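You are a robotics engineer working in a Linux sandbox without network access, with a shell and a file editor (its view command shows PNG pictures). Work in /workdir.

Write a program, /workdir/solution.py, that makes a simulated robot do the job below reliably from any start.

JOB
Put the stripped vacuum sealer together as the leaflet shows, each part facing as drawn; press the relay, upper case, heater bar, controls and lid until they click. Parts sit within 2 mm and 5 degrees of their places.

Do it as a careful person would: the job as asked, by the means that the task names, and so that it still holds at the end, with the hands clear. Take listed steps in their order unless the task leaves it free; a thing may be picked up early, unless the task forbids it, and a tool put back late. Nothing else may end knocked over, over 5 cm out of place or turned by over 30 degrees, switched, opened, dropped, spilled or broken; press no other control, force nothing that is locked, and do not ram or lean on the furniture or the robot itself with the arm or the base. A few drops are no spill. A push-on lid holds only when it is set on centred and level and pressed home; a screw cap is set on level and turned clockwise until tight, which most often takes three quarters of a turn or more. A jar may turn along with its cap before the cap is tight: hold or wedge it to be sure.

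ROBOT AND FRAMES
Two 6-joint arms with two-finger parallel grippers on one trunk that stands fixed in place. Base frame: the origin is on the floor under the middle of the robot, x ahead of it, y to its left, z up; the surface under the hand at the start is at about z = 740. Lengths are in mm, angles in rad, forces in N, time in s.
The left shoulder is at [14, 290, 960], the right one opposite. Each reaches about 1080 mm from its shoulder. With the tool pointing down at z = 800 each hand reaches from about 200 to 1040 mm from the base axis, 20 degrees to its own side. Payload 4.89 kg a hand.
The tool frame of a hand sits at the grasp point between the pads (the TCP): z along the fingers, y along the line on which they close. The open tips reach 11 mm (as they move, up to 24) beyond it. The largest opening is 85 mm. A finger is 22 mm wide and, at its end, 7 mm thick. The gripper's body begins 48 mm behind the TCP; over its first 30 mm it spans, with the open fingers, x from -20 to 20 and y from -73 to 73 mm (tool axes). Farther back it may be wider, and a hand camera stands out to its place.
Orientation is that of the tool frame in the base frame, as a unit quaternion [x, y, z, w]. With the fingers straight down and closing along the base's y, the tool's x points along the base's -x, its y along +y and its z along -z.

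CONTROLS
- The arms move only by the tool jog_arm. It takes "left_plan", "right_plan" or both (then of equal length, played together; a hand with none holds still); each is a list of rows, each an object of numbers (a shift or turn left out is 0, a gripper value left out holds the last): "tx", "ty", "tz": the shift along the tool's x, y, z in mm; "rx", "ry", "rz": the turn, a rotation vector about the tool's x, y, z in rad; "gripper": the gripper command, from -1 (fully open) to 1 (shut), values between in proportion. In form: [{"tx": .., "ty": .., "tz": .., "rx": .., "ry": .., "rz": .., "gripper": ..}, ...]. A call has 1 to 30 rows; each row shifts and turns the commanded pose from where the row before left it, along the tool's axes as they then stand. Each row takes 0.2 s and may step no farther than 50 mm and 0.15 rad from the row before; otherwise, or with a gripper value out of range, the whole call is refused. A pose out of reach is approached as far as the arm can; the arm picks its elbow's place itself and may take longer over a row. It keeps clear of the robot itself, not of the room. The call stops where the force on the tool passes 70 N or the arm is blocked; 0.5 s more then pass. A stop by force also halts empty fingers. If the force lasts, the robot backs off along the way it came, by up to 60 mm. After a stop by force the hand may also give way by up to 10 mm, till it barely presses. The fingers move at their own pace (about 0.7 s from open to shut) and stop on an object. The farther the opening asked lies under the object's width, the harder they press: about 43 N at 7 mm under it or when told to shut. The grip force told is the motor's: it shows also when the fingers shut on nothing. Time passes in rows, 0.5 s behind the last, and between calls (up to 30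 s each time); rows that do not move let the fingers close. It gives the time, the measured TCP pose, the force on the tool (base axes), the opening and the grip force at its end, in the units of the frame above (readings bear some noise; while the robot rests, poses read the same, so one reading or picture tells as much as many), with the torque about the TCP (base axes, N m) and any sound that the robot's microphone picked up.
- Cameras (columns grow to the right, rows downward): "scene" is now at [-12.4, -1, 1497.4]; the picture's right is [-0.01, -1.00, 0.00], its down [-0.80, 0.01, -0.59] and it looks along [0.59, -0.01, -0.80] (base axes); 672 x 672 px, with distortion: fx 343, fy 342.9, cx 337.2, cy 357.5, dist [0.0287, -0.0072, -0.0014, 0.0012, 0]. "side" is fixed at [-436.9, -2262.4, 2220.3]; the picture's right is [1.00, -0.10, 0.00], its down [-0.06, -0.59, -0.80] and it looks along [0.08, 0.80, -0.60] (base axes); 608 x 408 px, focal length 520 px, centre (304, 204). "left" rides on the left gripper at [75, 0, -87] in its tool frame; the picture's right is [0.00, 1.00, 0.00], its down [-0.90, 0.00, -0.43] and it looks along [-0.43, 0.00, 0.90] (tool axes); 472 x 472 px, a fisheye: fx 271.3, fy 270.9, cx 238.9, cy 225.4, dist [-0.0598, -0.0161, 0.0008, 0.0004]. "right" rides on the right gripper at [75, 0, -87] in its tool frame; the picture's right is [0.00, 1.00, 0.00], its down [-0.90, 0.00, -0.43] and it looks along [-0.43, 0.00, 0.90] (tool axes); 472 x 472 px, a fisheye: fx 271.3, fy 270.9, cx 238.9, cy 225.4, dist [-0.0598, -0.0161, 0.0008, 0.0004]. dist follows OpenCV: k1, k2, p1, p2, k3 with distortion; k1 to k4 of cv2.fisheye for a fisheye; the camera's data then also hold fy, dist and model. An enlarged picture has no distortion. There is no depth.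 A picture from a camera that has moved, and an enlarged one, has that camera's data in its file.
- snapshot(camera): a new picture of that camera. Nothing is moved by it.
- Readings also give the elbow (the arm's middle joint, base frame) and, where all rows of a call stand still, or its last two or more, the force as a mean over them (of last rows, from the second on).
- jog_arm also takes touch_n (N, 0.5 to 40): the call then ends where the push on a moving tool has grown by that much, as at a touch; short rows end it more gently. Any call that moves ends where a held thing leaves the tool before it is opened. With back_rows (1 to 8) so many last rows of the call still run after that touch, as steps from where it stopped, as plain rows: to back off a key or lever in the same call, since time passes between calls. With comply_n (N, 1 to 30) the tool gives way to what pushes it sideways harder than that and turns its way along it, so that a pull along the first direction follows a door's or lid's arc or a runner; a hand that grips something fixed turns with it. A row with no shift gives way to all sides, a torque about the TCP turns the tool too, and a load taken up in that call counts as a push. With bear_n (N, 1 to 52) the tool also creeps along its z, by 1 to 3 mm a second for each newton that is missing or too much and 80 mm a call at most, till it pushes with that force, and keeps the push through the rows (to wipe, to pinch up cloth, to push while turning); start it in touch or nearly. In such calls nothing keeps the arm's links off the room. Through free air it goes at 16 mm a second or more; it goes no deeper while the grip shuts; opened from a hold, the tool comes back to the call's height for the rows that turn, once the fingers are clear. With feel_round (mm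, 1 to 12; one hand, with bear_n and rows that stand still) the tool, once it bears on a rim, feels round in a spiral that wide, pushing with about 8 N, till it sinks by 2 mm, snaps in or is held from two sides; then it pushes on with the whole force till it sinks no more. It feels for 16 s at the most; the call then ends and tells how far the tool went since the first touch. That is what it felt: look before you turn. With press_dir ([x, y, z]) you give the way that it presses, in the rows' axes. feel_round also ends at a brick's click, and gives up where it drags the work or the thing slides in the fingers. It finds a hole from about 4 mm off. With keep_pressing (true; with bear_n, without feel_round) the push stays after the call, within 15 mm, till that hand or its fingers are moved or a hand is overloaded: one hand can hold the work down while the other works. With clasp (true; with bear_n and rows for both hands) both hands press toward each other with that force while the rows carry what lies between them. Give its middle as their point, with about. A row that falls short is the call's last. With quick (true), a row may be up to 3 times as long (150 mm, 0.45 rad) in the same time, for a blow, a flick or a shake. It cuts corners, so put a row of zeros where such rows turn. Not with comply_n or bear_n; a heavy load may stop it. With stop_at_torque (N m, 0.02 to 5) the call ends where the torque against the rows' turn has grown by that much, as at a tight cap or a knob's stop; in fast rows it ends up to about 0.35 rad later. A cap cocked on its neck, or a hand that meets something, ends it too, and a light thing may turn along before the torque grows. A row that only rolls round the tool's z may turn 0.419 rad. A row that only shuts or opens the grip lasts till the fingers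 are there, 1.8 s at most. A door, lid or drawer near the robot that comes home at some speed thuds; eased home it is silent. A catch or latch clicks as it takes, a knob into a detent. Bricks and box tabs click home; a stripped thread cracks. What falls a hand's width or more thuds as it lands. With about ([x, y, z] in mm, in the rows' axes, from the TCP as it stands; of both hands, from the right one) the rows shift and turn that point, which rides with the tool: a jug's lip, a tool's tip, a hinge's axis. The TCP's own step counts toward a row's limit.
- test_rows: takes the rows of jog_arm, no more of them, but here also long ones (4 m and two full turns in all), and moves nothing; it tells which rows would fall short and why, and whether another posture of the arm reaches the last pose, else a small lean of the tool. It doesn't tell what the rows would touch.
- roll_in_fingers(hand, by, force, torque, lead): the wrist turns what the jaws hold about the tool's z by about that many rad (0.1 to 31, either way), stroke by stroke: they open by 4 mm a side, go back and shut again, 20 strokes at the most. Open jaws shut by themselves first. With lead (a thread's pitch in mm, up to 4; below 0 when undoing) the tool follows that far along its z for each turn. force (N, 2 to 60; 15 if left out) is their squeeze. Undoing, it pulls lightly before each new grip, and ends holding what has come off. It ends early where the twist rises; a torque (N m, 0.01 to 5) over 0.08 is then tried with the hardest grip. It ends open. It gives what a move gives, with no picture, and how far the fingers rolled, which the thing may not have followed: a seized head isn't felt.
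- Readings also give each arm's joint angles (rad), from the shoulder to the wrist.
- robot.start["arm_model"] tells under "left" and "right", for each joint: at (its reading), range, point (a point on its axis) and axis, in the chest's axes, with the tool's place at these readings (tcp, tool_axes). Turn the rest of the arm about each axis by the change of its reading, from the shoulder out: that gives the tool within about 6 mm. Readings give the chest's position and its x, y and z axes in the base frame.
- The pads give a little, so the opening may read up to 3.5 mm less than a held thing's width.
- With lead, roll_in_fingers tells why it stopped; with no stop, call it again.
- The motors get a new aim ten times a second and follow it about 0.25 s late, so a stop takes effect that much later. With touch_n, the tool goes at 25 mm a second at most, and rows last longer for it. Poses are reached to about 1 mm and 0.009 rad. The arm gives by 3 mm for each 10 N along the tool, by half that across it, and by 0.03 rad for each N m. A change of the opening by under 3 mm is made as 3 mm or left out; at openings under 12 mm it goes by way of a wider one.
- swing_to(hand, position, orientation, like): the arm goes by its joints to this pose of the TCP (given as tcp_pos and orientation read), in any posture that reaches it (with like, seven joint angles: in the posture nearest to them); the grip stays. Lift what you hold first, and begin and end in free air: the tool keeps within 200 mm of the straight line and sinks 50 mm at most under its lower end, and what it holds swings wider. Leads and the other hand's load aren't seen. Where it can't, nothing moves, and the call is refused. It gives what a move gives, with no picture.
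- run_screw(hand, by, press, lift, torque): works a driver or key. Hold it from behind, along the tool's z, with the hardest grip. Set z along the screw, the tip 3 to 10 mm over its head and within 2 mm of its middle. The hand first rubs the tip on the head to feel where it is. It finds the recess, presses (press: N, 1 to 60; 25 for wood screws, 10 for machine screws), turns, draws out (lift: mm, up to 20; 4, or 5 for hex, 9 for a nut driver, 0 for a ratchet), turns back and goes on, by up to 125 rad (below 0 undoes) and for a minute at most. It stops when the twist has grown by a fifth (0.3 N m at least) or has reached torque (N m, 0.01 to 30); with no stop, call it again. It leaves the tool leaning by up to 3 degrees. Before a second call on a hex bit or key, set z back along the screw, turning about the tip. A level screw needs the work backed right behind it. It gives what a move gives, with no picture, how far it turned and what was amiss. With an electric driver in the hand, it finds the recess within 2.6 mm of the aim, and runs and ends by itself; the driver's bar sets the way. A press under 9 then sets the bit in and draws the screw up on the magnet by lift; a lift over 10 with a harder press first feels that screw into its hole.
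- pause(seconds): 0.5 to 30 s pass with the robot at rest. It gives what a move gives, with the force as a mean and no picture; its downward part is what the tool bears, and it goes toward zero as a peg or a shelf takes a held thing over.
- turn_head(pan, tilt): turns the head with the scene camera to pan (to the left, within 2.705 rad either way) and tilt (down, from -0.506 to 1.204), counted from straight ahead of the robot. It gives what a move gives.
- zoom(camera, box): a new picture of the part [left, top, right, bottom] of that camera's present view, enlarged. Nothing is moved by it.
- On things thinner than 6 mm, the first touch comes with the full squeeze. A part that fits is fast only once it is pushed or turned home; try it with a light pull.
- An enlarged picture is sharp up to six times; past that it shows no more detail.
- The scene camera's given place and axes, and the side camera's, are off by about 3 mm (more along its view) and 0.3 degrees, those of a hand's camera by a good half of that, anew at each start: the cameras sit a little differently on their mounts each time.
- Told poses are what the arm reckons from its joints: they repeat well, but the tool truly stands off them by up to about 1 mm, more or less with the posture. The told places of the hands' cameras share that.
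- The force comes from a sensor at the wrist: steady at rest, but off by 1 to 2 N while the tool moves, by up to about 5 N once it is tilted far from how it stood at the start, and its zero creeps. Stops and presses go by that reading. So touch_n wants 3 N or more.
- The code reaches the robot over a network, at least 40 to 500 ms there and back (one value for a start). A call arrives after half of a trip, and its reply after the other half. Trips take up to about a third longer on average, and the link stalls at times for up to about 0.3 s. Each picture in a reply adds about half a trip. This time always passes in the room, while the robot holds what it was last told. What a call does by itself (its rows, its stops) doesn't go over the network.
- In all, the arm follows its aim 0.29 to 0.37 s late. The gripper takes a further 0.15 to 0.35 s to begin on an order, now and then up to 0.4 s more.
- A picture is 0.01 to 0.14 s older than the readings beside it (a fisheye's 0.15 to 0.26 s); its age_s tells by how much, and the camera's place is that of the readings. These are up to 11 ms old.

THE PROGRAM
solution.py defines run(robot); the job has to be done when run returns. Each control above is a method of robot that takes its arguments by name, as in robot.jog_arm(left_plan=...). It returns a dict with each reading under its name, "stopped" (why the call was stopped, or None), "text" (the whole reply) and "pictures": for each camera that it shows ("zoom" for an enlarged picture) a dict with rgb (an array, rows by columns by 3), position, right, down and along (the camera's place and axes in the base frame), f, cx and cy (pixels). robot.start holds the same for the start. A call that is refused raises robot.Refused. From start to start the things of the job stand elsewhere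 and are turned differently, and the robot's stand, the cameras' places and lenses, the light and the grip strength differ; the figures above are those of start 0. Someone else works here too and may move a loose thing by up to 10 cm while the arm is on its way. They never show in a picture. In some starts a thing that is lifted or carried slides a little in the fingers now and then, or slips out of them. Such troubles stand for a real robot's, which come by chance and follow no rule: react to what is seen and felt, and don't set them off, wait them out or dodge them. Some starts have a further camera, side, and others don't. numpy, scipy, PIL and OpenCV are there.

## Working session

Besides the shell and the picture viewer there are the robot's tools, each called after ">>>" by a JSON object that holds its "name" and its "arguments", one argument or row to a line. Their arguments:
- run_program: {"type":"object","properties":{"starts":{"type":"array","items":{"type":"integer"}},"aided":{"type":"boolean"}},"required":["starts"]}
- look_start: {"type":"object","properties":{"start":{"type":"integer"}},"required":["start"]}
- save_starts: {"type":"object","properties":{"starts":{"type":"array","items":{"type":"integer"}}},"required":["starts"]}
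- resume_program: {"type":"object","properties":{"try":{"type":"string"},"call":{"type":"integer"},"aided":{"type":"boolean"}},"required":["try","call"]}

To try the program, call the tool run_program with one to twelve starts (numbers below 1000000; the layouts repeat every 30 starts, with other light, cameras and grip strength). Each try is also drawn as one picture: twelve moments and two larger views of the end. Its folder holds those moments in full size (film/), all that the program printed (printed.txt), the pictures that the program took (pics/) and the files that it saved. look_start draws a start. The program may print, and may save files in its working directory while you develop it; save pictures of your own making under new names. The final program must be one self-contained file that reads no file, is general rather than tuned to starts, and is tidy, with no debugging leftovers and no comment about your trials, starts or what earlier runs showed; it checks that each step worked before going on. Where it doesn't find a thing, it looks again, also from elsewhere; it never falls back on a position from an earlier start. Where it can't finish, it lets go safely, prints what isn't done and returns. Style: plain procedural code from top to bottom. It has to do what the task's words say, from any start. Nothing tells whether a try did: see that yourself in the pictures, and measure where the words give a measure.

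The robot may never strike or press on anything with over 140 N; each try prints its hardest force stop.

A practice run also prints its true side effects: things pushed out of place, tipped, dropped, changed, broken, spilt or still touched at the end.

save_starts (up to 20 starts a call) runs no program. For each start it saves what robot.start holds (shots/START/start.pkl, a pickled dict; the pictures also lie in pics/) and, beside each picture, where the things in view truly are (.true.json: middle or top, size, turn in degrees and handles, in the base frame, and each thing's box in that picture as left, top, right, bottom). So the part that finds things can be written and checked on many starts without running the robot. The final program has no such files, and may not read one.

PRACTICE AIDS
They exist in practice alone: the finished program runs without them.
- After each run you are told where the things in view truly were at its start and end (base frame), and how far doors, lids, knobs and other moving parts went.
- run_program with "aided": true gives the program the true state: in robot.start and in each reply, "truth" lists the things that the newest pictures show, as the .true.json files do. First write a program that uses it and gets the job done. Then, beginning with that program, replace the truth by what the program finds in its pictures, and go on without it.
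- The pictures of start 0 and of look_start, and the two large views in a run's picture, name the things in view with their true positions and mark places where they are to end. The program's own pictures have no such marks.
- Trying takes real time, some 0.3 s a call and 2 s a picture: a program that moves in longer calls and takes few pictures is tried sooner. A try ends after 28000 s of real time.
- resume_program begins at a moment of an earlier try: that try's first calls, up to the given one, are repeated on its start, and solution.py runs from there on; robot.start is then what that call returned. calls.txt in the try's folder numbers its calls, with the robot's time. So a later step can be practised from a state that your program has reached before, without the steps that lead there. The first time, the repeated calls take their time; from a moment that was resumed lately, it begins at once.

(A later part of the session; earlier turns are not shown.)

```bash
cd /workdir && ls && wc -l src/* dev/* && cat src/a_geom.py
```

```text
__pycache__
dev
pics
runs
shots
solution.py
src
start0
   330 src/a_geom.py
    95 src/b_parts.py
   183 src/c_find.py
   214 src/d_hand.py
   184 src/e_table.py
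   227 src/f_pick.py
   230 src/g_seat.py
    78 dev/ba.py
     4 dev/build.sh
    24 dev/c1.py
    32 dev/c2.py
    24 dev/c3.py
    22 dev/c4.py
    34 dev/d1.py
     9 dev/d2.py
    34 dev/d3.py
     7 dev/d4.py
    40 dev/d5.py
    17 dev/d6.py
    23 dev/e1.py
    22 dev/e2.py
    44 dev/e3.py
    85 dev/e4.py
    38 dev/e5.py
    78 dev/hook.py
    22 dev/lib.py
    32 dev/m1.py
    18 dev/m2.py
     3 dev/m3.pkl
    41 dev/m3.py
    21 dev/m4.py
    17 dev/m5.py
    28 dev/m6.py
    15 dev/mont.py
    30 dev/rect.py
    18 dev/s.py
     2 dev/upto.py
    28 dev/v.py
    62 dev/xlib.py
  2415 total
from functools import lru_cache

import cv2
import numpy as np
from scipy.spatial.transform import Rotation

# ---------------------------------------------------------------- poses


def spin(vector):
    return Rotation.from_rotvec(np.asarray(vector, float)).as_matrix()


def spin_of(matrix):
    return Rotation.from_matrix(matrix[:3, :3]).as_rotvec()


def pose(place=(0, 0, 0), axes=None):
    result = np.eye(4)
    result[:3, 3] = place
    if axes is not None:
        result[:3, :3] = axes
    return result


def flat(x, y, z, yaw=0.0):
    return pose((x, y, z), spin((0, 0, yaw)))


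def carry(frame, points):
    return np.asarray(points, float) @ frame[:3, :3].T + frame[:3, 3]


def unit(vectors):
    return vectors / np.maximum(np.linalg.norm(vectors, axis=-1, keepdims=True), 1e-9)


def wrap(angle):
    return (angle + np.pi) % (2 * np.pi) - np.pi


inverse = np.linalg.inv

# ---------------------------------------------------------------- shapes
# A shape is a list of pieces. A piece has bounding planes (it hides what lies behind it), edges, or both.
# An edge is a row: its two ends, the normals of its two faces, and 1 where it shows as a crease.


def prism(rings, colour=None, drawn=True):
    """A convex solid through a stack of equally long, anticlockwise rings of points."""
    rings = np.asarray(rings, float)
    after = np.roll(rings, -1, 1)
    count = rings.shape[1]
    sides = unit(np.cross(after[:-1] - rings[:-1] + after[1:] - rings[1:], rings[1:] - rings[:-1]))
    axis = unit(np.cross(rings[0, 1] - rings[0, 0], rings[0, 2] - rings[0, 1]))
    caps = np.tile(axis, (1, count, 1))
    layers = np.concatenate([-caps, sides, caps])
    around = np.concatenate([rings, after, layers[:-1], layers[1:]], -1).reshape(-1, 12)
    upward = np.concatenate([rings[:-1], rings[1:], np.roll(sides, 1, 1), sides], -1).reshape(-1, 12)
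    edges = np.vstack([around, upward])
    edges = np.column_stack([edges, (edges[:, 6:9] * edges[:, 9:12]).sum(1) < 0.8])
    normals = np.vstack([sides.reshape(-1, 3), -axis, axis])
    anchors = np.vstack([rings[:-1].reshape(-1, 3), rings[0, 0], rings[-1, 0]])
    return dict(planes=np.column_stack([normals, (normals * anchors).sum(1)]), corners=rings.reshape(-1, 3),
                edges=edges if drawn else edges[:0], colour=colour)


def oblong(x, y, length, width, z, cut=0.0):
    a, b = length / 2, width / 2
    if not cut:
        return [(x + a, y - b, z), (x + a, y + b, z), (x - a, y + b, z), (x - a, y - b, z)]
    return [(x + u, y + v, z) for u, v in ((a, cut - b), (a, b - cut), (a - cut, b), (cut - a, b),
                                           (-a, b - cut), (-a, cut - b), (cut - a, -b), (a - cut, -b))]


def block(x, y, length, width, low, high, colour=None, foot=0.0, head=0.0, cut=0.0, drawn=True):
    """An upright box, with chamfers round its foot and head and on its upright edges."""
    steps = ([(low, foot)] if foot else []) + [(low + foot, 0), (high - head, 0)] + ([(high, head)] if head else [])
    return prism([oblong(x, y, length - 2 * i, width - 2 * i, z, cut) for z, i in steps], colour, drawn)


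def drum(x, y, steps, colour=None, lying=False):
    """A round solid through (height, radius) steps; a lying one has its axis along x, at (y, z) = (x, y)."""
    turns = np.arange(32) * np.pi / 16
    rings = np.array([np.column_stack([x + r * np.cos(turns), y + r * np.sin(turns), z + 0 * turns])
                      for z, r in steps])
    return prism(rings[..., [2, 0, 1]] if lying else rings, colour)


def lines(points, closed=True, normal=(0, 0, 1)):
    points = np.asarray(points, float)
    ends = np.column_stack([points, np.roll(points, -1, 0)])[:None if closed else -1]
    return dict(edges=np.column_stack([ends, np.tile([*normal, *normal, 1], (len(ends), 1))]))


def circle(x, y, z, radius):
    turns = np.arange(16) * np.pi / 8
    return lines(np.column_stack([x + radius * np.cos(turns), y + radius * np.sin(turns), z + 0 * turns]))


def slab(x, y, length, width, low, high, holes, colour=None):
    """The hiding pieces of a plate with holes (x, y, length, width) right through it."""
    cuts = sorted({y - width / 2, y + width / 2} | {h[1] + s * h[3] / 2 for h in holes for s in (-1, 1)})
    pieces = []
    for near, far in zip(cuts, cuts[1:]):
        crossed = sorted(h for h in holes if abs((near + far) / 2 - h[1]) < h[3] / 2)
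        ends = [x - length / 2] + [h[0] + s * h[2] / 2 for h in crossed for s in (-1, 1)] + [x + length / 2]
        pieces += [block((a + b) / 2, (near + far) / 2, b - a, far - near, low, high, colour, drawn=False)
                   for a, b in zip(ends[::2], ends[1::2])]
    return pieces


def recess(x, y, length, width, low, high):
    return [lines(oblong(x, y, length, width, z)) for z in (low, high)]


def hollow(x, y, length, width, inner_length, inner_width, low, high, colour=None, floor=None):
    """Four walls round a hole."""
    return ([dict(edges=block(x, y, length, width, low, high)['edges'])]
            + recess(x, y, inner_length, inner_width, low if floor is None else floor, high)
            + slab(x, y, length, width, low, high, [(x, y, inner_length, inner_width)], colour))


def moved(piece, by):
    result = dict(piece, edges=piece['edges'] + np.r_[by, by, np.zeros(7)])
    if 'planes' in piece:
        normals = piece['planes'][:, :3]
        result.update(corners=piece['corners'] + by,
                      planes=np.column_stack([normals, piece['planes'][:, 3] + normals @ by]))
    return result


def shape(pieces):
    """Join the pieces and set points along their edges; those on long edges count for less."""
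    solids = [p for p in pieces if 'planes' in p]
    edges = np.vstack([p['edges'] for p in pieces])
    lengths = np.linalg.norm(edges[:, 3:6] - edges[:, :3], axis=1)
    counts = np.maximum(np.round(lengths / np.clip(lengths / 8, 1.3, 5)), 1).astype(int)
    index = np.repeat(np.arange(len(edges)), counts)
    share = np.concatenate([(np.arange(n) + 0.5) / n for n in counts])
    rows = edges[index]
    corners = np.vstack([edges[:, :3], edges[:, 3:6]] + [p['corners'] for p in solids])
    return dict(edges=edges, index=index, share=share, solids=solids, corners=corners,
                points=rows[:, :3] + share[:, None] * (rows[:, 3:6] - rows[:, :3]),
                ways=unit(rows[:, 3:6] - rows[:, :3]), faces=rows[:, 6:12].reshape(-1, 2, 3),
                crease=rows[:, 12] > 0, weight=np.minimum(lengths / 1.3, np.sqrt(12 / lengths)).clip(0, 1)[index],
                planes=np.vstack([p['planes'] for p in solids]),
                starts=np.cumsum([0] + [len(p['planes']) for p in solids[:-1]]),
                middle=(corners.min(0) + corners.max(0)) / 2, size=np.ptp(corners, axis=0))


def box_points(middle, size, spacing):
    steps = [np.linspace(-0.5, 0.5, int(extent / spacing) + 2) for extent in size]
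    shares = np.stack(np.meshgrid(*steps), -1).reshape(-1, 3)
    return middle + size * shares[np.abs(shares).max(1) == 0.5]


def box_corners(model, frame, margin=0):
    return carry(frame, box_points(model['middle'], model['size'] + 2 * margin, 1e3))


def strike(model, origins, rays, swell=0.0):
    """How far each ray runs before it enters each solid of the model; infinite where it misses."""
    normals, offsets = model['planes'][:, :3], model['planes'][:, 3]
    rate = rays @ normals.T
    reach = (offsets + swell - origins @ normals.T) / np.where(np.abs(rate) < 1e-9, 1e-9, rate)
    enter = np.maximum(np.maximum.reduceat(np.where(rate <= -1e-9, reach, 0), model['starts'], 1), 0)
    leave = np.minimum.reduceat(np.where(rate > -1e-9, reach, 1e9), model['starts'], 1)
    return np.where(leave > enter + 0.02, enter, np.inf)


def hidden(model, frame, points, eye):
    back = inverse(frame)
    points = carry(back, points)
    return np.isfinite(strike(model, points, unit(carry(back, eye) - points), -0.05)).any(1)


def in_sight(model, frame, eye, others=(), among=True):
    """The indices of the model's edge points that an eye sees, past the other (model, frame) pairs."""
    local = carry(inverse(frame), eye)
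    facing = np.einsum('ijk,ik->ij', model['faces'], local - model['points']) > 0
    seen = np.flatnonzero(among & ((facing[:, 0] != facing[:, 1]) | (model['crease'] & facing.any(1))))
    for other, place in [(model, frame), *others]:
        seen = seen[~hidden(other, place, carry(frame, model['points'][seen]), eye)]
    return seen


# ---------------------------------------------------------------- fitting shapes to pictures
# A view holds a picture without distortion: image, f, centre and the camera's frame.

SCATTER = (np.arange(5000)[:, None] * 1.1127757 ** -np.arange(1.0, 7) + 0.5) % 1 - 0.5


def project(view, points):
    local = carry(inverse(view['frame']), points)
    return view['f'] * local[..., :2] / np.maximum(local[..., 2:], 1) + view['centre']


def sample(image, pixels):
    grid = pixels.astype(np.float32).reshape(len(pixels), -1, 2)
    found = cv2.remap(image, grid, None, cv2.INTER_LINEAR, borderMode=cv2.BORDER_REPLICATE)
    return found.reshape(pixels.shape[:-1] + image.shape[2:])


def look_up(image, pixels):
    x, y = np.moveaxis(np.clip(np.round(pixels), 0, np.array(image.shape[1::-1]) - 1).astype(int), -1, 0)
    return image[y, x]


def within(view, pixels):
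    return ((pixels > 4) & (pixels < np.array(view['image'].shape[1::-1]) - 5)).all(-1)


def edges_in(view, model, frame, others=()):
    """The visible edge points that lie within the picture: indices, places, pixels and pixel normals."""
    points = carry(frame, model['points'])
    pixels = project(view, points)
    seen = in_sight(model, frame, view['frame'][:3, 3], others, within(view, pixels))
    along = project(view, points[seen] + model['ways'][seen] @ frame[:3, :3].T) - pixels[seen]
    return seen, points[seen], pixels[seen], unit(along)[:, ::-1] * (1, -1)


def contrast(view, pixels, normals, reach):
    """How clear an edge there is, from 0 to 1, at each whole pixel across the given edge points."""
    across = np.arange(-reach - 2, reach + 3)[None, :, None, None] * normals[:, None, None]
    along = np.array([-3, -1.5, 0, 1.5, 3])[None, None, :, None] * (normals[:, ::-1] * (1, -1))[:, None, None]
    profile = sample(view['image'], pixels[:, None, None] + across + along).mean(2)
    slope = np.linalg.norm(profile[:, 2:] - profile[:, :-2], axis=-1)
    before, here, after = slope[:, :-2], slope[:, 1:-1], slope[:, 2:]
    peak = (here >= before) & (here > after)
    offset = np.arange(-reach, reach + 1) + 0.5 * (after - before) / np.maximum(2 * here - before - after, 1e-6)
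    return np.where(peak, here ** 2 / (here ** 2 + view['grain'] ** 2), 0), np.where(peak, offset, 0)


def match(view, pixels, normals, spread):
    """For each edge point, the offset of the likeliest edge in the picture and the trust in it."""
    clear, offset = contrast(view, pixels, normals, int(2.5 * spread) + 1)
    merit = clear * np.exp(-0.5 * (offset / spread) ** 2)
    best = (np.arange(len(pixels)), merit.argmax(1))
    return offset[best], merit[best]


def pull(view, points, normals, pivot):
    """How far each edge point moves across its edge, in pixels, for a shift in space and a turn about the pivot."""
    local = carry(inverse(view['frame']), points)
    slope = np.column_stack([normals, -(normals * local[:, :2]).sum(1) / local[:, 2]])
    rows = (slope * view['f'] / local[:, 2:]) @ view['frame'][:3, :3].T
    return np.column_stack([rows, np.cross(points - pivot, rows)])


def nudge(frame, pivot, step):
    turn = spin(step[3:])
    return pose(pivot + step[:3] - turn @ pivot, turn) @ frame


def camera_frame(picture):
    return pose(picture['position'], spin(spin_of(np.column_stack([picture[k] for k in ('right', 'down', 'along')]))))


def make_view(picture, frame):
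    image = cv2.GaussianBlur((picture['rgb'].astype(np.float32) + 8) ** 0.7, (0, 0), 0.8)
    slope = np.linalg.norm(cv2.blur(image[:, 2:] - image[:, :-2], (1, 7)), axis=-1)
    return dict(frame=frame, f=picture['f'], centre=np.array([picture['cx'], picture['cy']]) - 0.5,
                rgb=picture['rgb'], image=image, grain=3.5 * float(np.percentile(slope, 40)) + 0.1)


def pixel_size(view, point):
    return carry(inverse(view['frame']), point)[2] / view['f']


def fit(views, model, frame, doubt, spreads, others=(), axes=np.eye(3)):
    """Draw a pose onto the pictures' edges. Doubt is how far it may shift along and turn about the axes.
    Gives the pose and the share of its edges that the pictures bear out."""
    first, merit = frame, 0.0
    basis = np.kron(np.eye(2), axes)
    stiffness = basis @ np.diag(np.asarray(doubt, float) ** -2) @ basis.T
    for spread in spreads:
        pivot = carry(frame, model['middle'])
        normal = stiffness.copy()
        drive = stiffness @ np.r_[carry(first, model['middle']) - pivot, spin_of(first @ inverse(frame))]
        merits, weights = [], []
        for view in views:
            seen, points, pixels, normals = edges_in(view, model, frame, others)
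            if len(seen) < 4:
                continue
            size = pixel_size(view, points.mean(0))
            blur = max(spread / size, 1.1)
            offsets, trust = match(view, pixels, normals, blur)
            rows = pull(view, points, normals, pivot)
            weight = trust * model['weight'][seen] / blur ** 2
            normal += rows.T @ (rows * weight[:, None])
            drive += rows.T @ (weight * offsets)
            merits.append(trust)
            weights.append(model['weight'][seen])
        if not merits:
            return frame, 0.0
        merit = float(np.average(np.concatenate(merits), weights=np.concatenate(weights)))
        frame = nudge(frame, pivot, np.linalg.solve(normal, drive))
    return frame, merit


def scan(views, model, frame, reach, leeway, others, axes):
    """Of many poses within reach (shifts along and turns about the axes), the few whose edges match best."""
    pivot = carry(frame, model['middle'])
    steps = 2 * SCATTER * reach @ np.kron(np.eye(2), axes).T
    scores = np.zeros(len(steps))
    for view in views:
        seen, points, pixels, normals = edges_in(view, model, frame, others)
        some = slice(None, None, len(seen) // 700 + 1)
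        if len(seen) >= 4:
            offsets = np.round(pull(view, points[some], normals[some], pivot) @ steps.T).astype(int).clip(-120, 120)
            most, blur = np.abs(offsets).max() + 2, max(leeway / pixel_size(view, points.mean(0)), 0.8)
            clear = contrast(view, pixels[some], normals[some], most)[0]
            eased = np.max([np.roll(clear, k, 1) * np.exp(-0.5 * (k / blur) ** 2)
                            for k in range(-int(2.5 * blur), int(2.5 * blur) + 1)], 0)
            scores += model['weight'][seen][some] @ np.take_along_axis(eased, offsets + most, 1)
    corners, found = box_corners(model, np.eye(4)), []
    for step in steps[np.argsort(-scores * (1 - 0.02 * (SCATTER ** 2).sum(1)))[:150]]:
        tried = nudge(frame, pivot, step)
        if len(found) < 3 and all(np.abs(carry(tried - other, corners)).max() > 3 * leeway for other in found):
            found.append(tried)
    return found


def refine(views, model, frame, reach, others=(), axes=np.eye(3)):
    """The pose within reach of a given one that the views bear out best, and the share of its edges that they show."""
    reach = np.asarray(reach, float)
    doubt = np.maximum(reach, 1e-4) / 2
    return max((fit(views, model, start, doubt, (0.6, 0.45, 0.35, 0.25, 0.2, 0.15, 0.12), others, axes)
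                for start in scan(views, model, frame, reach, 0.45, others, axes)), key=lambda entry: entry[1])
```

```bash
cd /workdir && cat src/b_parts.py src/c_find.py
```

```text
# ---------------------------------------------------------------- the sealer's parts
# Each part has its origin in the middle of its foot. In a case, x runs to the right and y to the rear.

FLOOR, DECK, RIDGE = 6.0, 22.0, 42.0
POCKETS = [(-94, 40, 46, 36), (0, 40, 84, 28), (90, 40, 22, 18), (100, -25, 18, 18), (48, -25, 20, 15)]
RIDGE_HOLES = [(-30, 42, 44.8, 20.8)] + [(x, 42, 20.8, 14.8) for x in (32, 67, 102)]
DECK_HOLES = [(0, -55, 200.8, 10.8)] + [(s * x, y, a, b) for s in (-1, 1) for x, y, a, b in
                                        ((85, 7, 15, 7), (111, -30, 5.8, 12.8), (129, -30, 12.8, 24.8))]


def lower_case():
    pieces = hollow(0, 0, 280, 132, 274.4, 126.4, 0, 20, 'dark', FLOOR) + [
        block(0, 0, 280, 132, 0, FLOOR, 'dark', drawn=False)]
    for x, y, length, width in POCKETS:
        pieces += [dict(edges=block(x, y, length + 6.8, width + 6.8, FLOOR, 12)['edges']),
                   lines(oblong(x, y, length + 3, width + 3, 12)),
                   *recess(x, y, length + 0.8, width + 0.8, FLOOR, 11),
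                   *slab(x, y, length + 6.8, width + 6.8, FLOOR, 11.5, [(x, y, length + 2, width + 2)],
                         'white' if x == 48 else 'dark')]
    for s in (-1, 1):
        pieces += [drum(-52 + 42 * s, -25 + 11 * s, [(FLOOR, 4.8), (11, 4.8)], 'dark'),
                   drum(-52 + 42 * s, -25 + 11 * s, [(11, 2), (17, 2), (19, 0.6)], 'dark'),
                   drum(-52 + 42 * s, -25 - 11 * s, [(FLOOR, 3.8), (11, 3.8)], 'dark')]
        pieces += [prism([oblong(133 * s, y, a, a, z) for a, z in ((8, FLOOR), (8, 23), (3, 28))], 'dark')
                   for y in (-59, 59)]
    return pieces


def upper_case():
    outline = [(-66, 0), (-66, DECK), (15, DECK), (15, RIDGE), (66, RIDGE), (66, 0)]
    gasket, tray = (0, -21, 200.8, 36.8), (0, -21, 180.8, 16.8)
    pieces = [block(0, 0, 280, 132, 0, DECK - 9, 'white', drawn=False), lines(oblong(0, 0, 280, 132, 0)),
              drum(-97, 42, [(RIDGE, 3), (51, 3), (52, 2)], 'white')]
    pieces += [lines([(140 * s, y, z) for y, z in outline], False, (0.7 * s, 0, 0.7)) for s in (-1, 1)]
    pieces += [lines([(-140, y, z), (140, y, z)], False) for y, z in outline[1:-1]]
    pieces += [edge for hole in RIDGE_HOLES for edge in recess(*hole, RIDGE - 6, RIDGE)]
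    pieces += [edge for hole in DECK_HOLES for edge in recess(*hole, DECK - 8, DECK)]
    return (pieces + recess(*gasket, DECK - 3, DECK) + recess(*tray, DECK - 9, DECK - 3)
            + slab(0, 0, 280, 132, DECK - 9, DECK - 3, DECK_HOLES + [tray], 'white')
            + slab(0, 0, 280, 132, DECK - 3, DECK, DECK_HOLES + [gasket], 'white')
            + slab(0, 40.5, 280, 51, DECK, RIDGE, RIDGE_HOLES, 'white')
            + [block(0, 40.5, 280, 51, DECK, RIDGE - 6, 'white', drawn=False)])


def rounded(piece):
    """Only the outline of a piece with soft edges."""
    return dict(edges=piece['edges'] * np.r_[np.ones(12), 0])


def nipple(x, low):
    return drum(x, 0, [(low, 2.5), (34, 2.5), (35, 1.5)])


def both(make):
    return make(-1) + make(1)


def lid():
    return [block(0, 0, 232, 56, 15, 23, 'dark', 0.6, 0.6, 0.6)] + both(lambda s: [
        block(85 * s, 34, 14, 12, 12, 20.5, 'dark', head=0.6, cut=0.6),
        block(85 * s, 35.5, 14, 6, 0, 12, 'dark', 1), block(111 * s, -1.5, 5, 12, 0, 15, 'dark', 1)])


SHAPES = {
    'lower case': lower_case(),
    'upper case': upper_case(),
    'valve': [block(0, 0, 22, 18, 0, 26.5, 'red', 1.2), block(0, 0, 22.2, 18.2, 11.5, 17, 'orange'), nipple(0, 26.5)],
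    'pump': [block(0, 0, 84, 28, 0, 5, 'black', 1.2), block(27, 0, 30, 27.6, 5, 27, 'black', head=0.6),
             drum(0, 17.3, [(-38.6, 12.4), (12, 12.4)], 'metal', True), nipple(30, 27)],
    'transformer': [block(0, 0, 46, 36, 0, 8.5, 'black', 1.2), block(0, 0, 46, 17.6, 8.5, 38, 'dark'),
                    block(0, 0, 29.4, 35.6, 9, 33, 'yellow', 1.3, 1.3, 1.3)],
    'pipe': [drum(0, 12, [(-30, 5), (30, 5)], 'teal', True)] + both(
        lambda s: [drum(30 * s, 0, [(0, 6.5), (17, 6.5)], 'teal')]),
    'filter': [drum(0, 0, [(0, 7.8), (1.2, 9), (20, 9)], 'cream')],
    'relay': [block(0, 0, 20, 15, 0, 20, 'purple', 1.2)],
    'board': [block(0, 0, 100, 36, 0, 1.6, 'green'), block(0, 0, 24, 24, 1.6, 16, 'green')] + both(lambda s: [
        circle(42 * s, 11 * s, 1.6, 2.5), drum(30 * s, -8 * s, [(1.6, 4), (12.6, 4)], 'black'),
        block(24 * s, 8 * s, 10, 6, 1.6, 2.4, 'black')]),
    'tray': [rounded(block(0, 0, 180, 16, 0, 14, None, 0.8, 0.7)), lines(oblong(0, 0, 174.8, 10.8, 13.6)),
             *slab(0, 0, 178.6, 14.6, 0.8, 13.5, [(0, 0, 174.8, 10.8)], 'sky'),
             block(0, 0, 178, 14, 0, 2, 'sky', drawn=False)],
    'heater': [block(0, 0, 200, 10, 0, 12, 'brown', 0.8), block(0, 0, 194, 2.8, 12, 12.1)],
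    'gasket': hollow(0, 0, 200, 36, 186, 22, 0, 12, 'black'),
    'knob': [drum(0, 0, [(0, 10.8), (1.2, 12), (14, 12)], 'metal')],
    'catch': [block(0, 0, 12, 24, 0, 18, 'grey', 1.2, 0.5, 0.5)],
    'display': [block(0, 0, 44, 20, 0, 14, 'black', 1.2), block(0, 0, 36, 14, 14, 14.1, 'wine')],
    'green key': [block(0, 0, 20, 14, 0, 14, 'green', 1.2)],
    'orange key': [block(0, 0, 20, 14, 0, 14, 'orange', 1.2)],
    'blue key': [block(0, 0, 20, 14, 0, 14, 'blue', 1.2)],
    'lid': lid(),
}
SYMMETRY = {'lower case': 1, 'upper case': 1, 'pump': 1, 'lid': 1, 'filter': 32, 'knob': 32}
MODELS = {kind: dict(shape(pieces), symmetry=SYMMETRY.get(kind, 2)) for kind, pieces in SHAPES.items()}


# ---------------------------------------------------------------- searching pictures for parts
# A colour is log(red / green) and log(green / blue), their tolerance, and its range of log brightness beside the wood.

COLOURS = {
    'wood': (0.165, 0.295, 0.05, -1.0, 0.6), 'white': (0.01, 0.02, 0.05, -0.2, 1.2),
    'grey': (-0.02, -0.04, 0.05, -0.7, 0.4), 'metal': (0.01, 0.02, 0.05, -0.7, 0.6),
    'dark': (-0.03, -0.06, 0.06, -1.3, -0.3), 'black': (0.01, -0.01, 0.08, -3.0, -0.7),
    'cream': (0.07, 0.16, 0.045, -0.4, 0.8), 'brown': (0.39, 0.53, 0.1, -1.2, 0.0),
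    'red': (0.95, 0.12, 0.25, -1.5, 0.2), 'wine': (0.4, 0.02, 0.18, -2.0, -0.5),
    'orange': (0.6, 0.88, 0.2, -1.2, 0.4), 'yellow': (0.2, 1.3, 0.28, -1.3, 0.4),
    'green': (-0.75, 0.52, 0.25, -1.5, 0.3), 'teal': (-0.65, 0.02, 0.17, -0.9, 0.5),
    'sky': (-0.27, -0.17, 0.09, -0.7, 0.6), 'blue': (-0.6, -0.65, 0.22, -1.2, 0.3),
    'purple': (0.3, -0.6, 0.18, -1.2, 0.4),
}
WAYS = 8
CHANNELS = {name: WAYS + n for n, name in enumerate(COLOURS)}


def tones(rgb):
    red, green, blue = np.log(np.moveaxis(rgb, -1, 0).astype(np.float32) + 4)
    return np.stack([red - green, green - blue, (red + green + blue) / 3], -1)


def colour_cast(rgb):
    """The camera's tint, from a picture that shows mostly the table."""
    chroma = tones(cv2.blur(rgb, (3, 3)))[::3, ::3, :2].reshape(-1, 2)
    found = np.array(COLOURS['wood'][:2])
    for reach in (0.18, 0.12, 0.08):
        near = chroma[np.linalg.norm(chroma - found, axis=1) < reach]
        found = np.median(near, 0) if len(near) else found
    return found - COLOURS['wood'][:2]


def chart(view, cast, shrink):
    """A smaller copy of a view with maps of its edges, by direction, and of each colour."""
    shrink = max(shrink, 1)
    image, rgb = (cv2.resize(view[k].astype(np.float32), None, fx=1 / shrink, fy=1 / shrink,
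                             interpolation=cv2.INTER_AREA) for k in ('image', 'rgb'))
    across, down = (cv2.Sobel(image, cv2.CV_32F, a, 1 - a) / 4 for a in (1, 0))
    whole = (across ** 2 + down ** 2).sum(-1) + 1e-6
    clear = whole / (whole + (2.5 * np.percentile(whole, 40) ** 0.5 + view['grain']) ** 2)
    maps = []
    for angle in np.arange(WAYS) * np.pi / WAYS:
        share = ((float(np.cos(angle)) * across + float(np.sin(angle)) * down) ** 2).sum(-1) / whole
        maps.append(cv2.dilate(clear * share ** 3, np.ones((3, 3), np.uint8)))
    tone = tones(cv2.GaussianBlur(rgb, (0, 0), 0.6))
    light = None
    for first, second, tolerance, darkest, brightest in COLOURS.values():
        off = ((tone[..., 0] - first - cast[0]) ** 2 + (tone[..., 1] - second - cast[1]) ** 2) / tolerance ** 2
        if light is None:
            wood = (off < 2).astype(np.float32) + 1e-4
            light = tone[..., 2] - cv2.blur(wood * tone[..., 2], (151, 151)) / cv2.blur(wood, (151, 151))
        off += (light - np.clip(light, darkest, brightest)) ** 2 / 0.2 ** 2
        maps.append(1 / (1 + (off / 4) ** 2))
    return dict(frame=view['frame'], f=view['f'] / shrink, centre=(view['centre'] + 0.5) / shrink - 0.5,
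                image=image, maps=np.pad(np.array(maps, np.float32), ((0, 0), (1, 1), (1, 1))))


def stencil(model, frame, eye, others=()):
    """What an eye should see of a model: its edge points, coloured points on it, and points just beside it."""
    seen = in_sight(model, frame, eye, others)
    seen = seen[np.linspace(0, len(seen) - 1, min(len(seen), 90)).astype(int)]
    local = carry(inverse(frame), eye)
    aims = model['middle'] + SCATTER[:320, ::2] * (model['size'] + 14 + 0.1 * model['size'][:2].min())
    rays = unit(aims - local)
    reach = strike(model, local[None], rays)
    channels = np.array([CHANNELS.get(solid['colour'], 0) for solid in model['solids']])[reach.argmin(1)]
    on, beside = np.isfinite(reach.min(1)) & (channels > 0), np.isinf(strike(model, local[None], rays, 2.5).min(1))
    for other, place in others:
        free = ~hidden(other, place, carry(frame, aims), eye)
        on, beside = on & free, beside & free
    on, beside = np.flatnonzero(on)[:70], np.flatnonzero(beside)[:30]
    return dict(seen=seen, on=local + rays[on] * reach[on].min(1, keepdims=True), channels=channels[on],
                beside=aims[beside])


def likeness(sheet, model, frame, marks, shifts):
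    """How like the model a chart looks at each shift of its pose: in edges, and in colours on it and round it."""
    seen, channels = marks['seen'], marks['channels']
    if not len(seen) or not len(channels):
        return np.zeros((2, len(shifts)))
    edge = carry(frame, model['points'][seen])
    along = project(sheet, edge + shifts.mean(0) + model['ways'][seen] @ frame[:3, :3].T) - project(
        sheet, edge + shifts.mean(0))
    ways = np.round(np.arctan2(along[:, 0], -along[:, 1]) * WAYS / np.pi).astype(int) % WAYS
    points = np.vstack([edge, carry(frame, marks['on']), carry(frame, marks['beside'])])
    local = (carry(inverse(sheet['frame']), points).T[:, :, None].astype(np.float32)
             + (shifts @ sheet['frame'][:3, :3]).T[:, None].astype(np.float32))
    _, rows, columns = sheet['maps'].shape
    x, y = (np.clip(local[k] / local[2] * np.float32(sheet['f']) + np.float32(sheet['centre'][k] + 1.5), 0,
                    size - 1).astype(np.int32) for k, size in enumerate((columns, rows)))
    cells = np.split(y * columns + x, np.cumsum([len(seen), len(channels)]))
    maps = sheet['maps'].reshape(len(sheet['maps']), -1)
    counts = np.bincount(channels)
    edges = np.average(maps[ways[:, None], cells[0]], 0, model['weight'][seen])
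    colours = np.average(maps[channels[:, None], cells[1]], 0, counts[channels] ** -0.3)
    apart = (maps[CHANNELS['wood']][cells[2]] + 1 - maps[counts.argmax()][cells[2]]).sum(0)
    return np.array([edges, colours * (0.2 + 0.4 * (apart + 1) / (len(cells[2]) + 0.5))])


def search(sheet, model, rest, places, step, others=()):
    """The likeliest poses of a model that rests as given, turned any way, with its middle over one of the places."""
    if not len(places):
        return []
    eye, found = sheet['frame'][:3, 3], []
    span = 2 * np.pi / (model['symmetry'] if rest[2, 2] > 0.9 else 1)
    count = int(np.ceil(span * np.linalg.norm(model['size'][:2]) / 2 / min(1.3 * step, 8)))
    cells = (places[:, :2] - places[:, :2].min(0)) // 220 @ (1, 100)
    for cell in np.unique(cells):
        spots = places[cells == cell]
        middle = spots.mean(0)
        for n in range(count):
            frame = flat(*middle, span * n / count) @ rest
            if n % max(int(count * 0.4 / span), 1) == 0:
                marks = stencil(model, frame, eye, others)
            scores = likeness(sheet, model, frame, marks, spots - middle).prod(0)
            found += [(scores[k], pose(spots[k] - middle) @ frame) for k in np.argsort(-scores)[:2]]
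    found.sort(key=lambda entry: -entry[0])
    kept = []
    for score, frame in found[:300]:
        if score > 0.5 * found[0][0] and not any(alike(model, frame, other, 2.5 * step) for _, other in kept):
            kept.append((score, frame))
    return kept


def twins(model):
    """The turns that leave a model looking as it did."""
    return [flat(0, 0, 0, 2 * np.pi * n / model['symmetry']) for n in range(model['symmetry'])]


def alike(model, frame, other, within_mm):
    corners = model['middle'] + model['size'] * np.array([(1, 1, 1), (-1, -1, 1), (1, -1, -1)]) / 2
    return any(np.linalg.norm(carry(frame @ twin, corners) - carry(other, corners), axis=1).max() < within_mm
               for twin in twins(model))


def resting(model, turn=(0, 0, 0)):
    """The pose of a turned model that lies on the level z = 0 with its middle over the origin."""
    frame = pose(axes=spin(turn))
    return pose([*-carry(frame, model['middle'])[:2], -carry(frame, model['corners'])[:, 2].min()]) @ frame


def sightings(view, sheet, model, rests, places, step, others=(), most=6):
    """Search, fit the best finds and rate them: (rating, pose), the best first."""
    rough = sorted((find for rest in rests for find in search(sheet, model, rest, places, step, others)),
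                   key=lambda entry: -entry[0])
    found = []
    for _, frame in rough[:most]:
        frame, merit = fit([view], model, frame, (5, 5, 0.5, 1e-4, 1e-4, 0.2), step * np.array(
            [0.6, 0.5, 0.35, 0.25, 0.15, 0.08, 0.05]), others)
        marks = stencil(model, frame, view['frame'][:3, 3], others)
        found.append((merit * likeness(sheet, model, frame, marks, np.zeros((1, 3)))[1, 0], frame))
    return sorted(found, key=lambda entry: -entry[0])


def grid(low, high, step, z):
    x, y = np.meshgrid(np.arange(low[0], high[0] + step / 2, step), np.arange(low[1], high[1] + step / 2, step))
    return np.column_stack([x.ravel(), y.ravel(), np.full(x.size, z)])


def likely_places(sheet, model, places):
    """Those places that have enough of the model's colours about them."""
    width = np.sort(model['size'])[1]
    side = int(1.5 * width / pixel_size(sheet, places.mean(0))) | 1
    colours = sheet['maps'][[CHANNELS[c] for c in {solid['colour'] for solid in model['solids']} if c]].max(0)
    share = look_up(cv2.blur(colours, (side, side)), project(sheet, places + model['middle'] * (0, 0, 1)) + 1)
    return places[share > (0.4 if width > 100 else 0.15)]


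def mosaic(tiles):
    """One picture out of enlarged pictures that a camera took from one place."""
    f = tiles[0]['f']
    corners = np.array([(np.array([[0.5], [len(t['rgb']) - 1]]) - (t['cx'], t['cy'])) * f / t['f'] for t in tiles])
    low, high = corners[:, 0].min(0), corners[:, 1].max(0)
    size = tuple(int(n) for n in high - low)
    canvas = np.zeros(size[::-1] + (3,), np.uint8)
    for tile in tiles:
        scale = f / tile['f']
        warp = np.column_stack([np.eye(2) * scale, (0.5 - np.array([tile['cx'], tile['cy']])) * scale - low])
        cv2.warpAffine(tile['rgb'], warp, size, canvas, borderMode=cv2.BORDER_TRANSPARENT)
    return dict(tiles[0], rgb=canvas, cx=0.5 - low[0], cy=0.5 - low[1])
```

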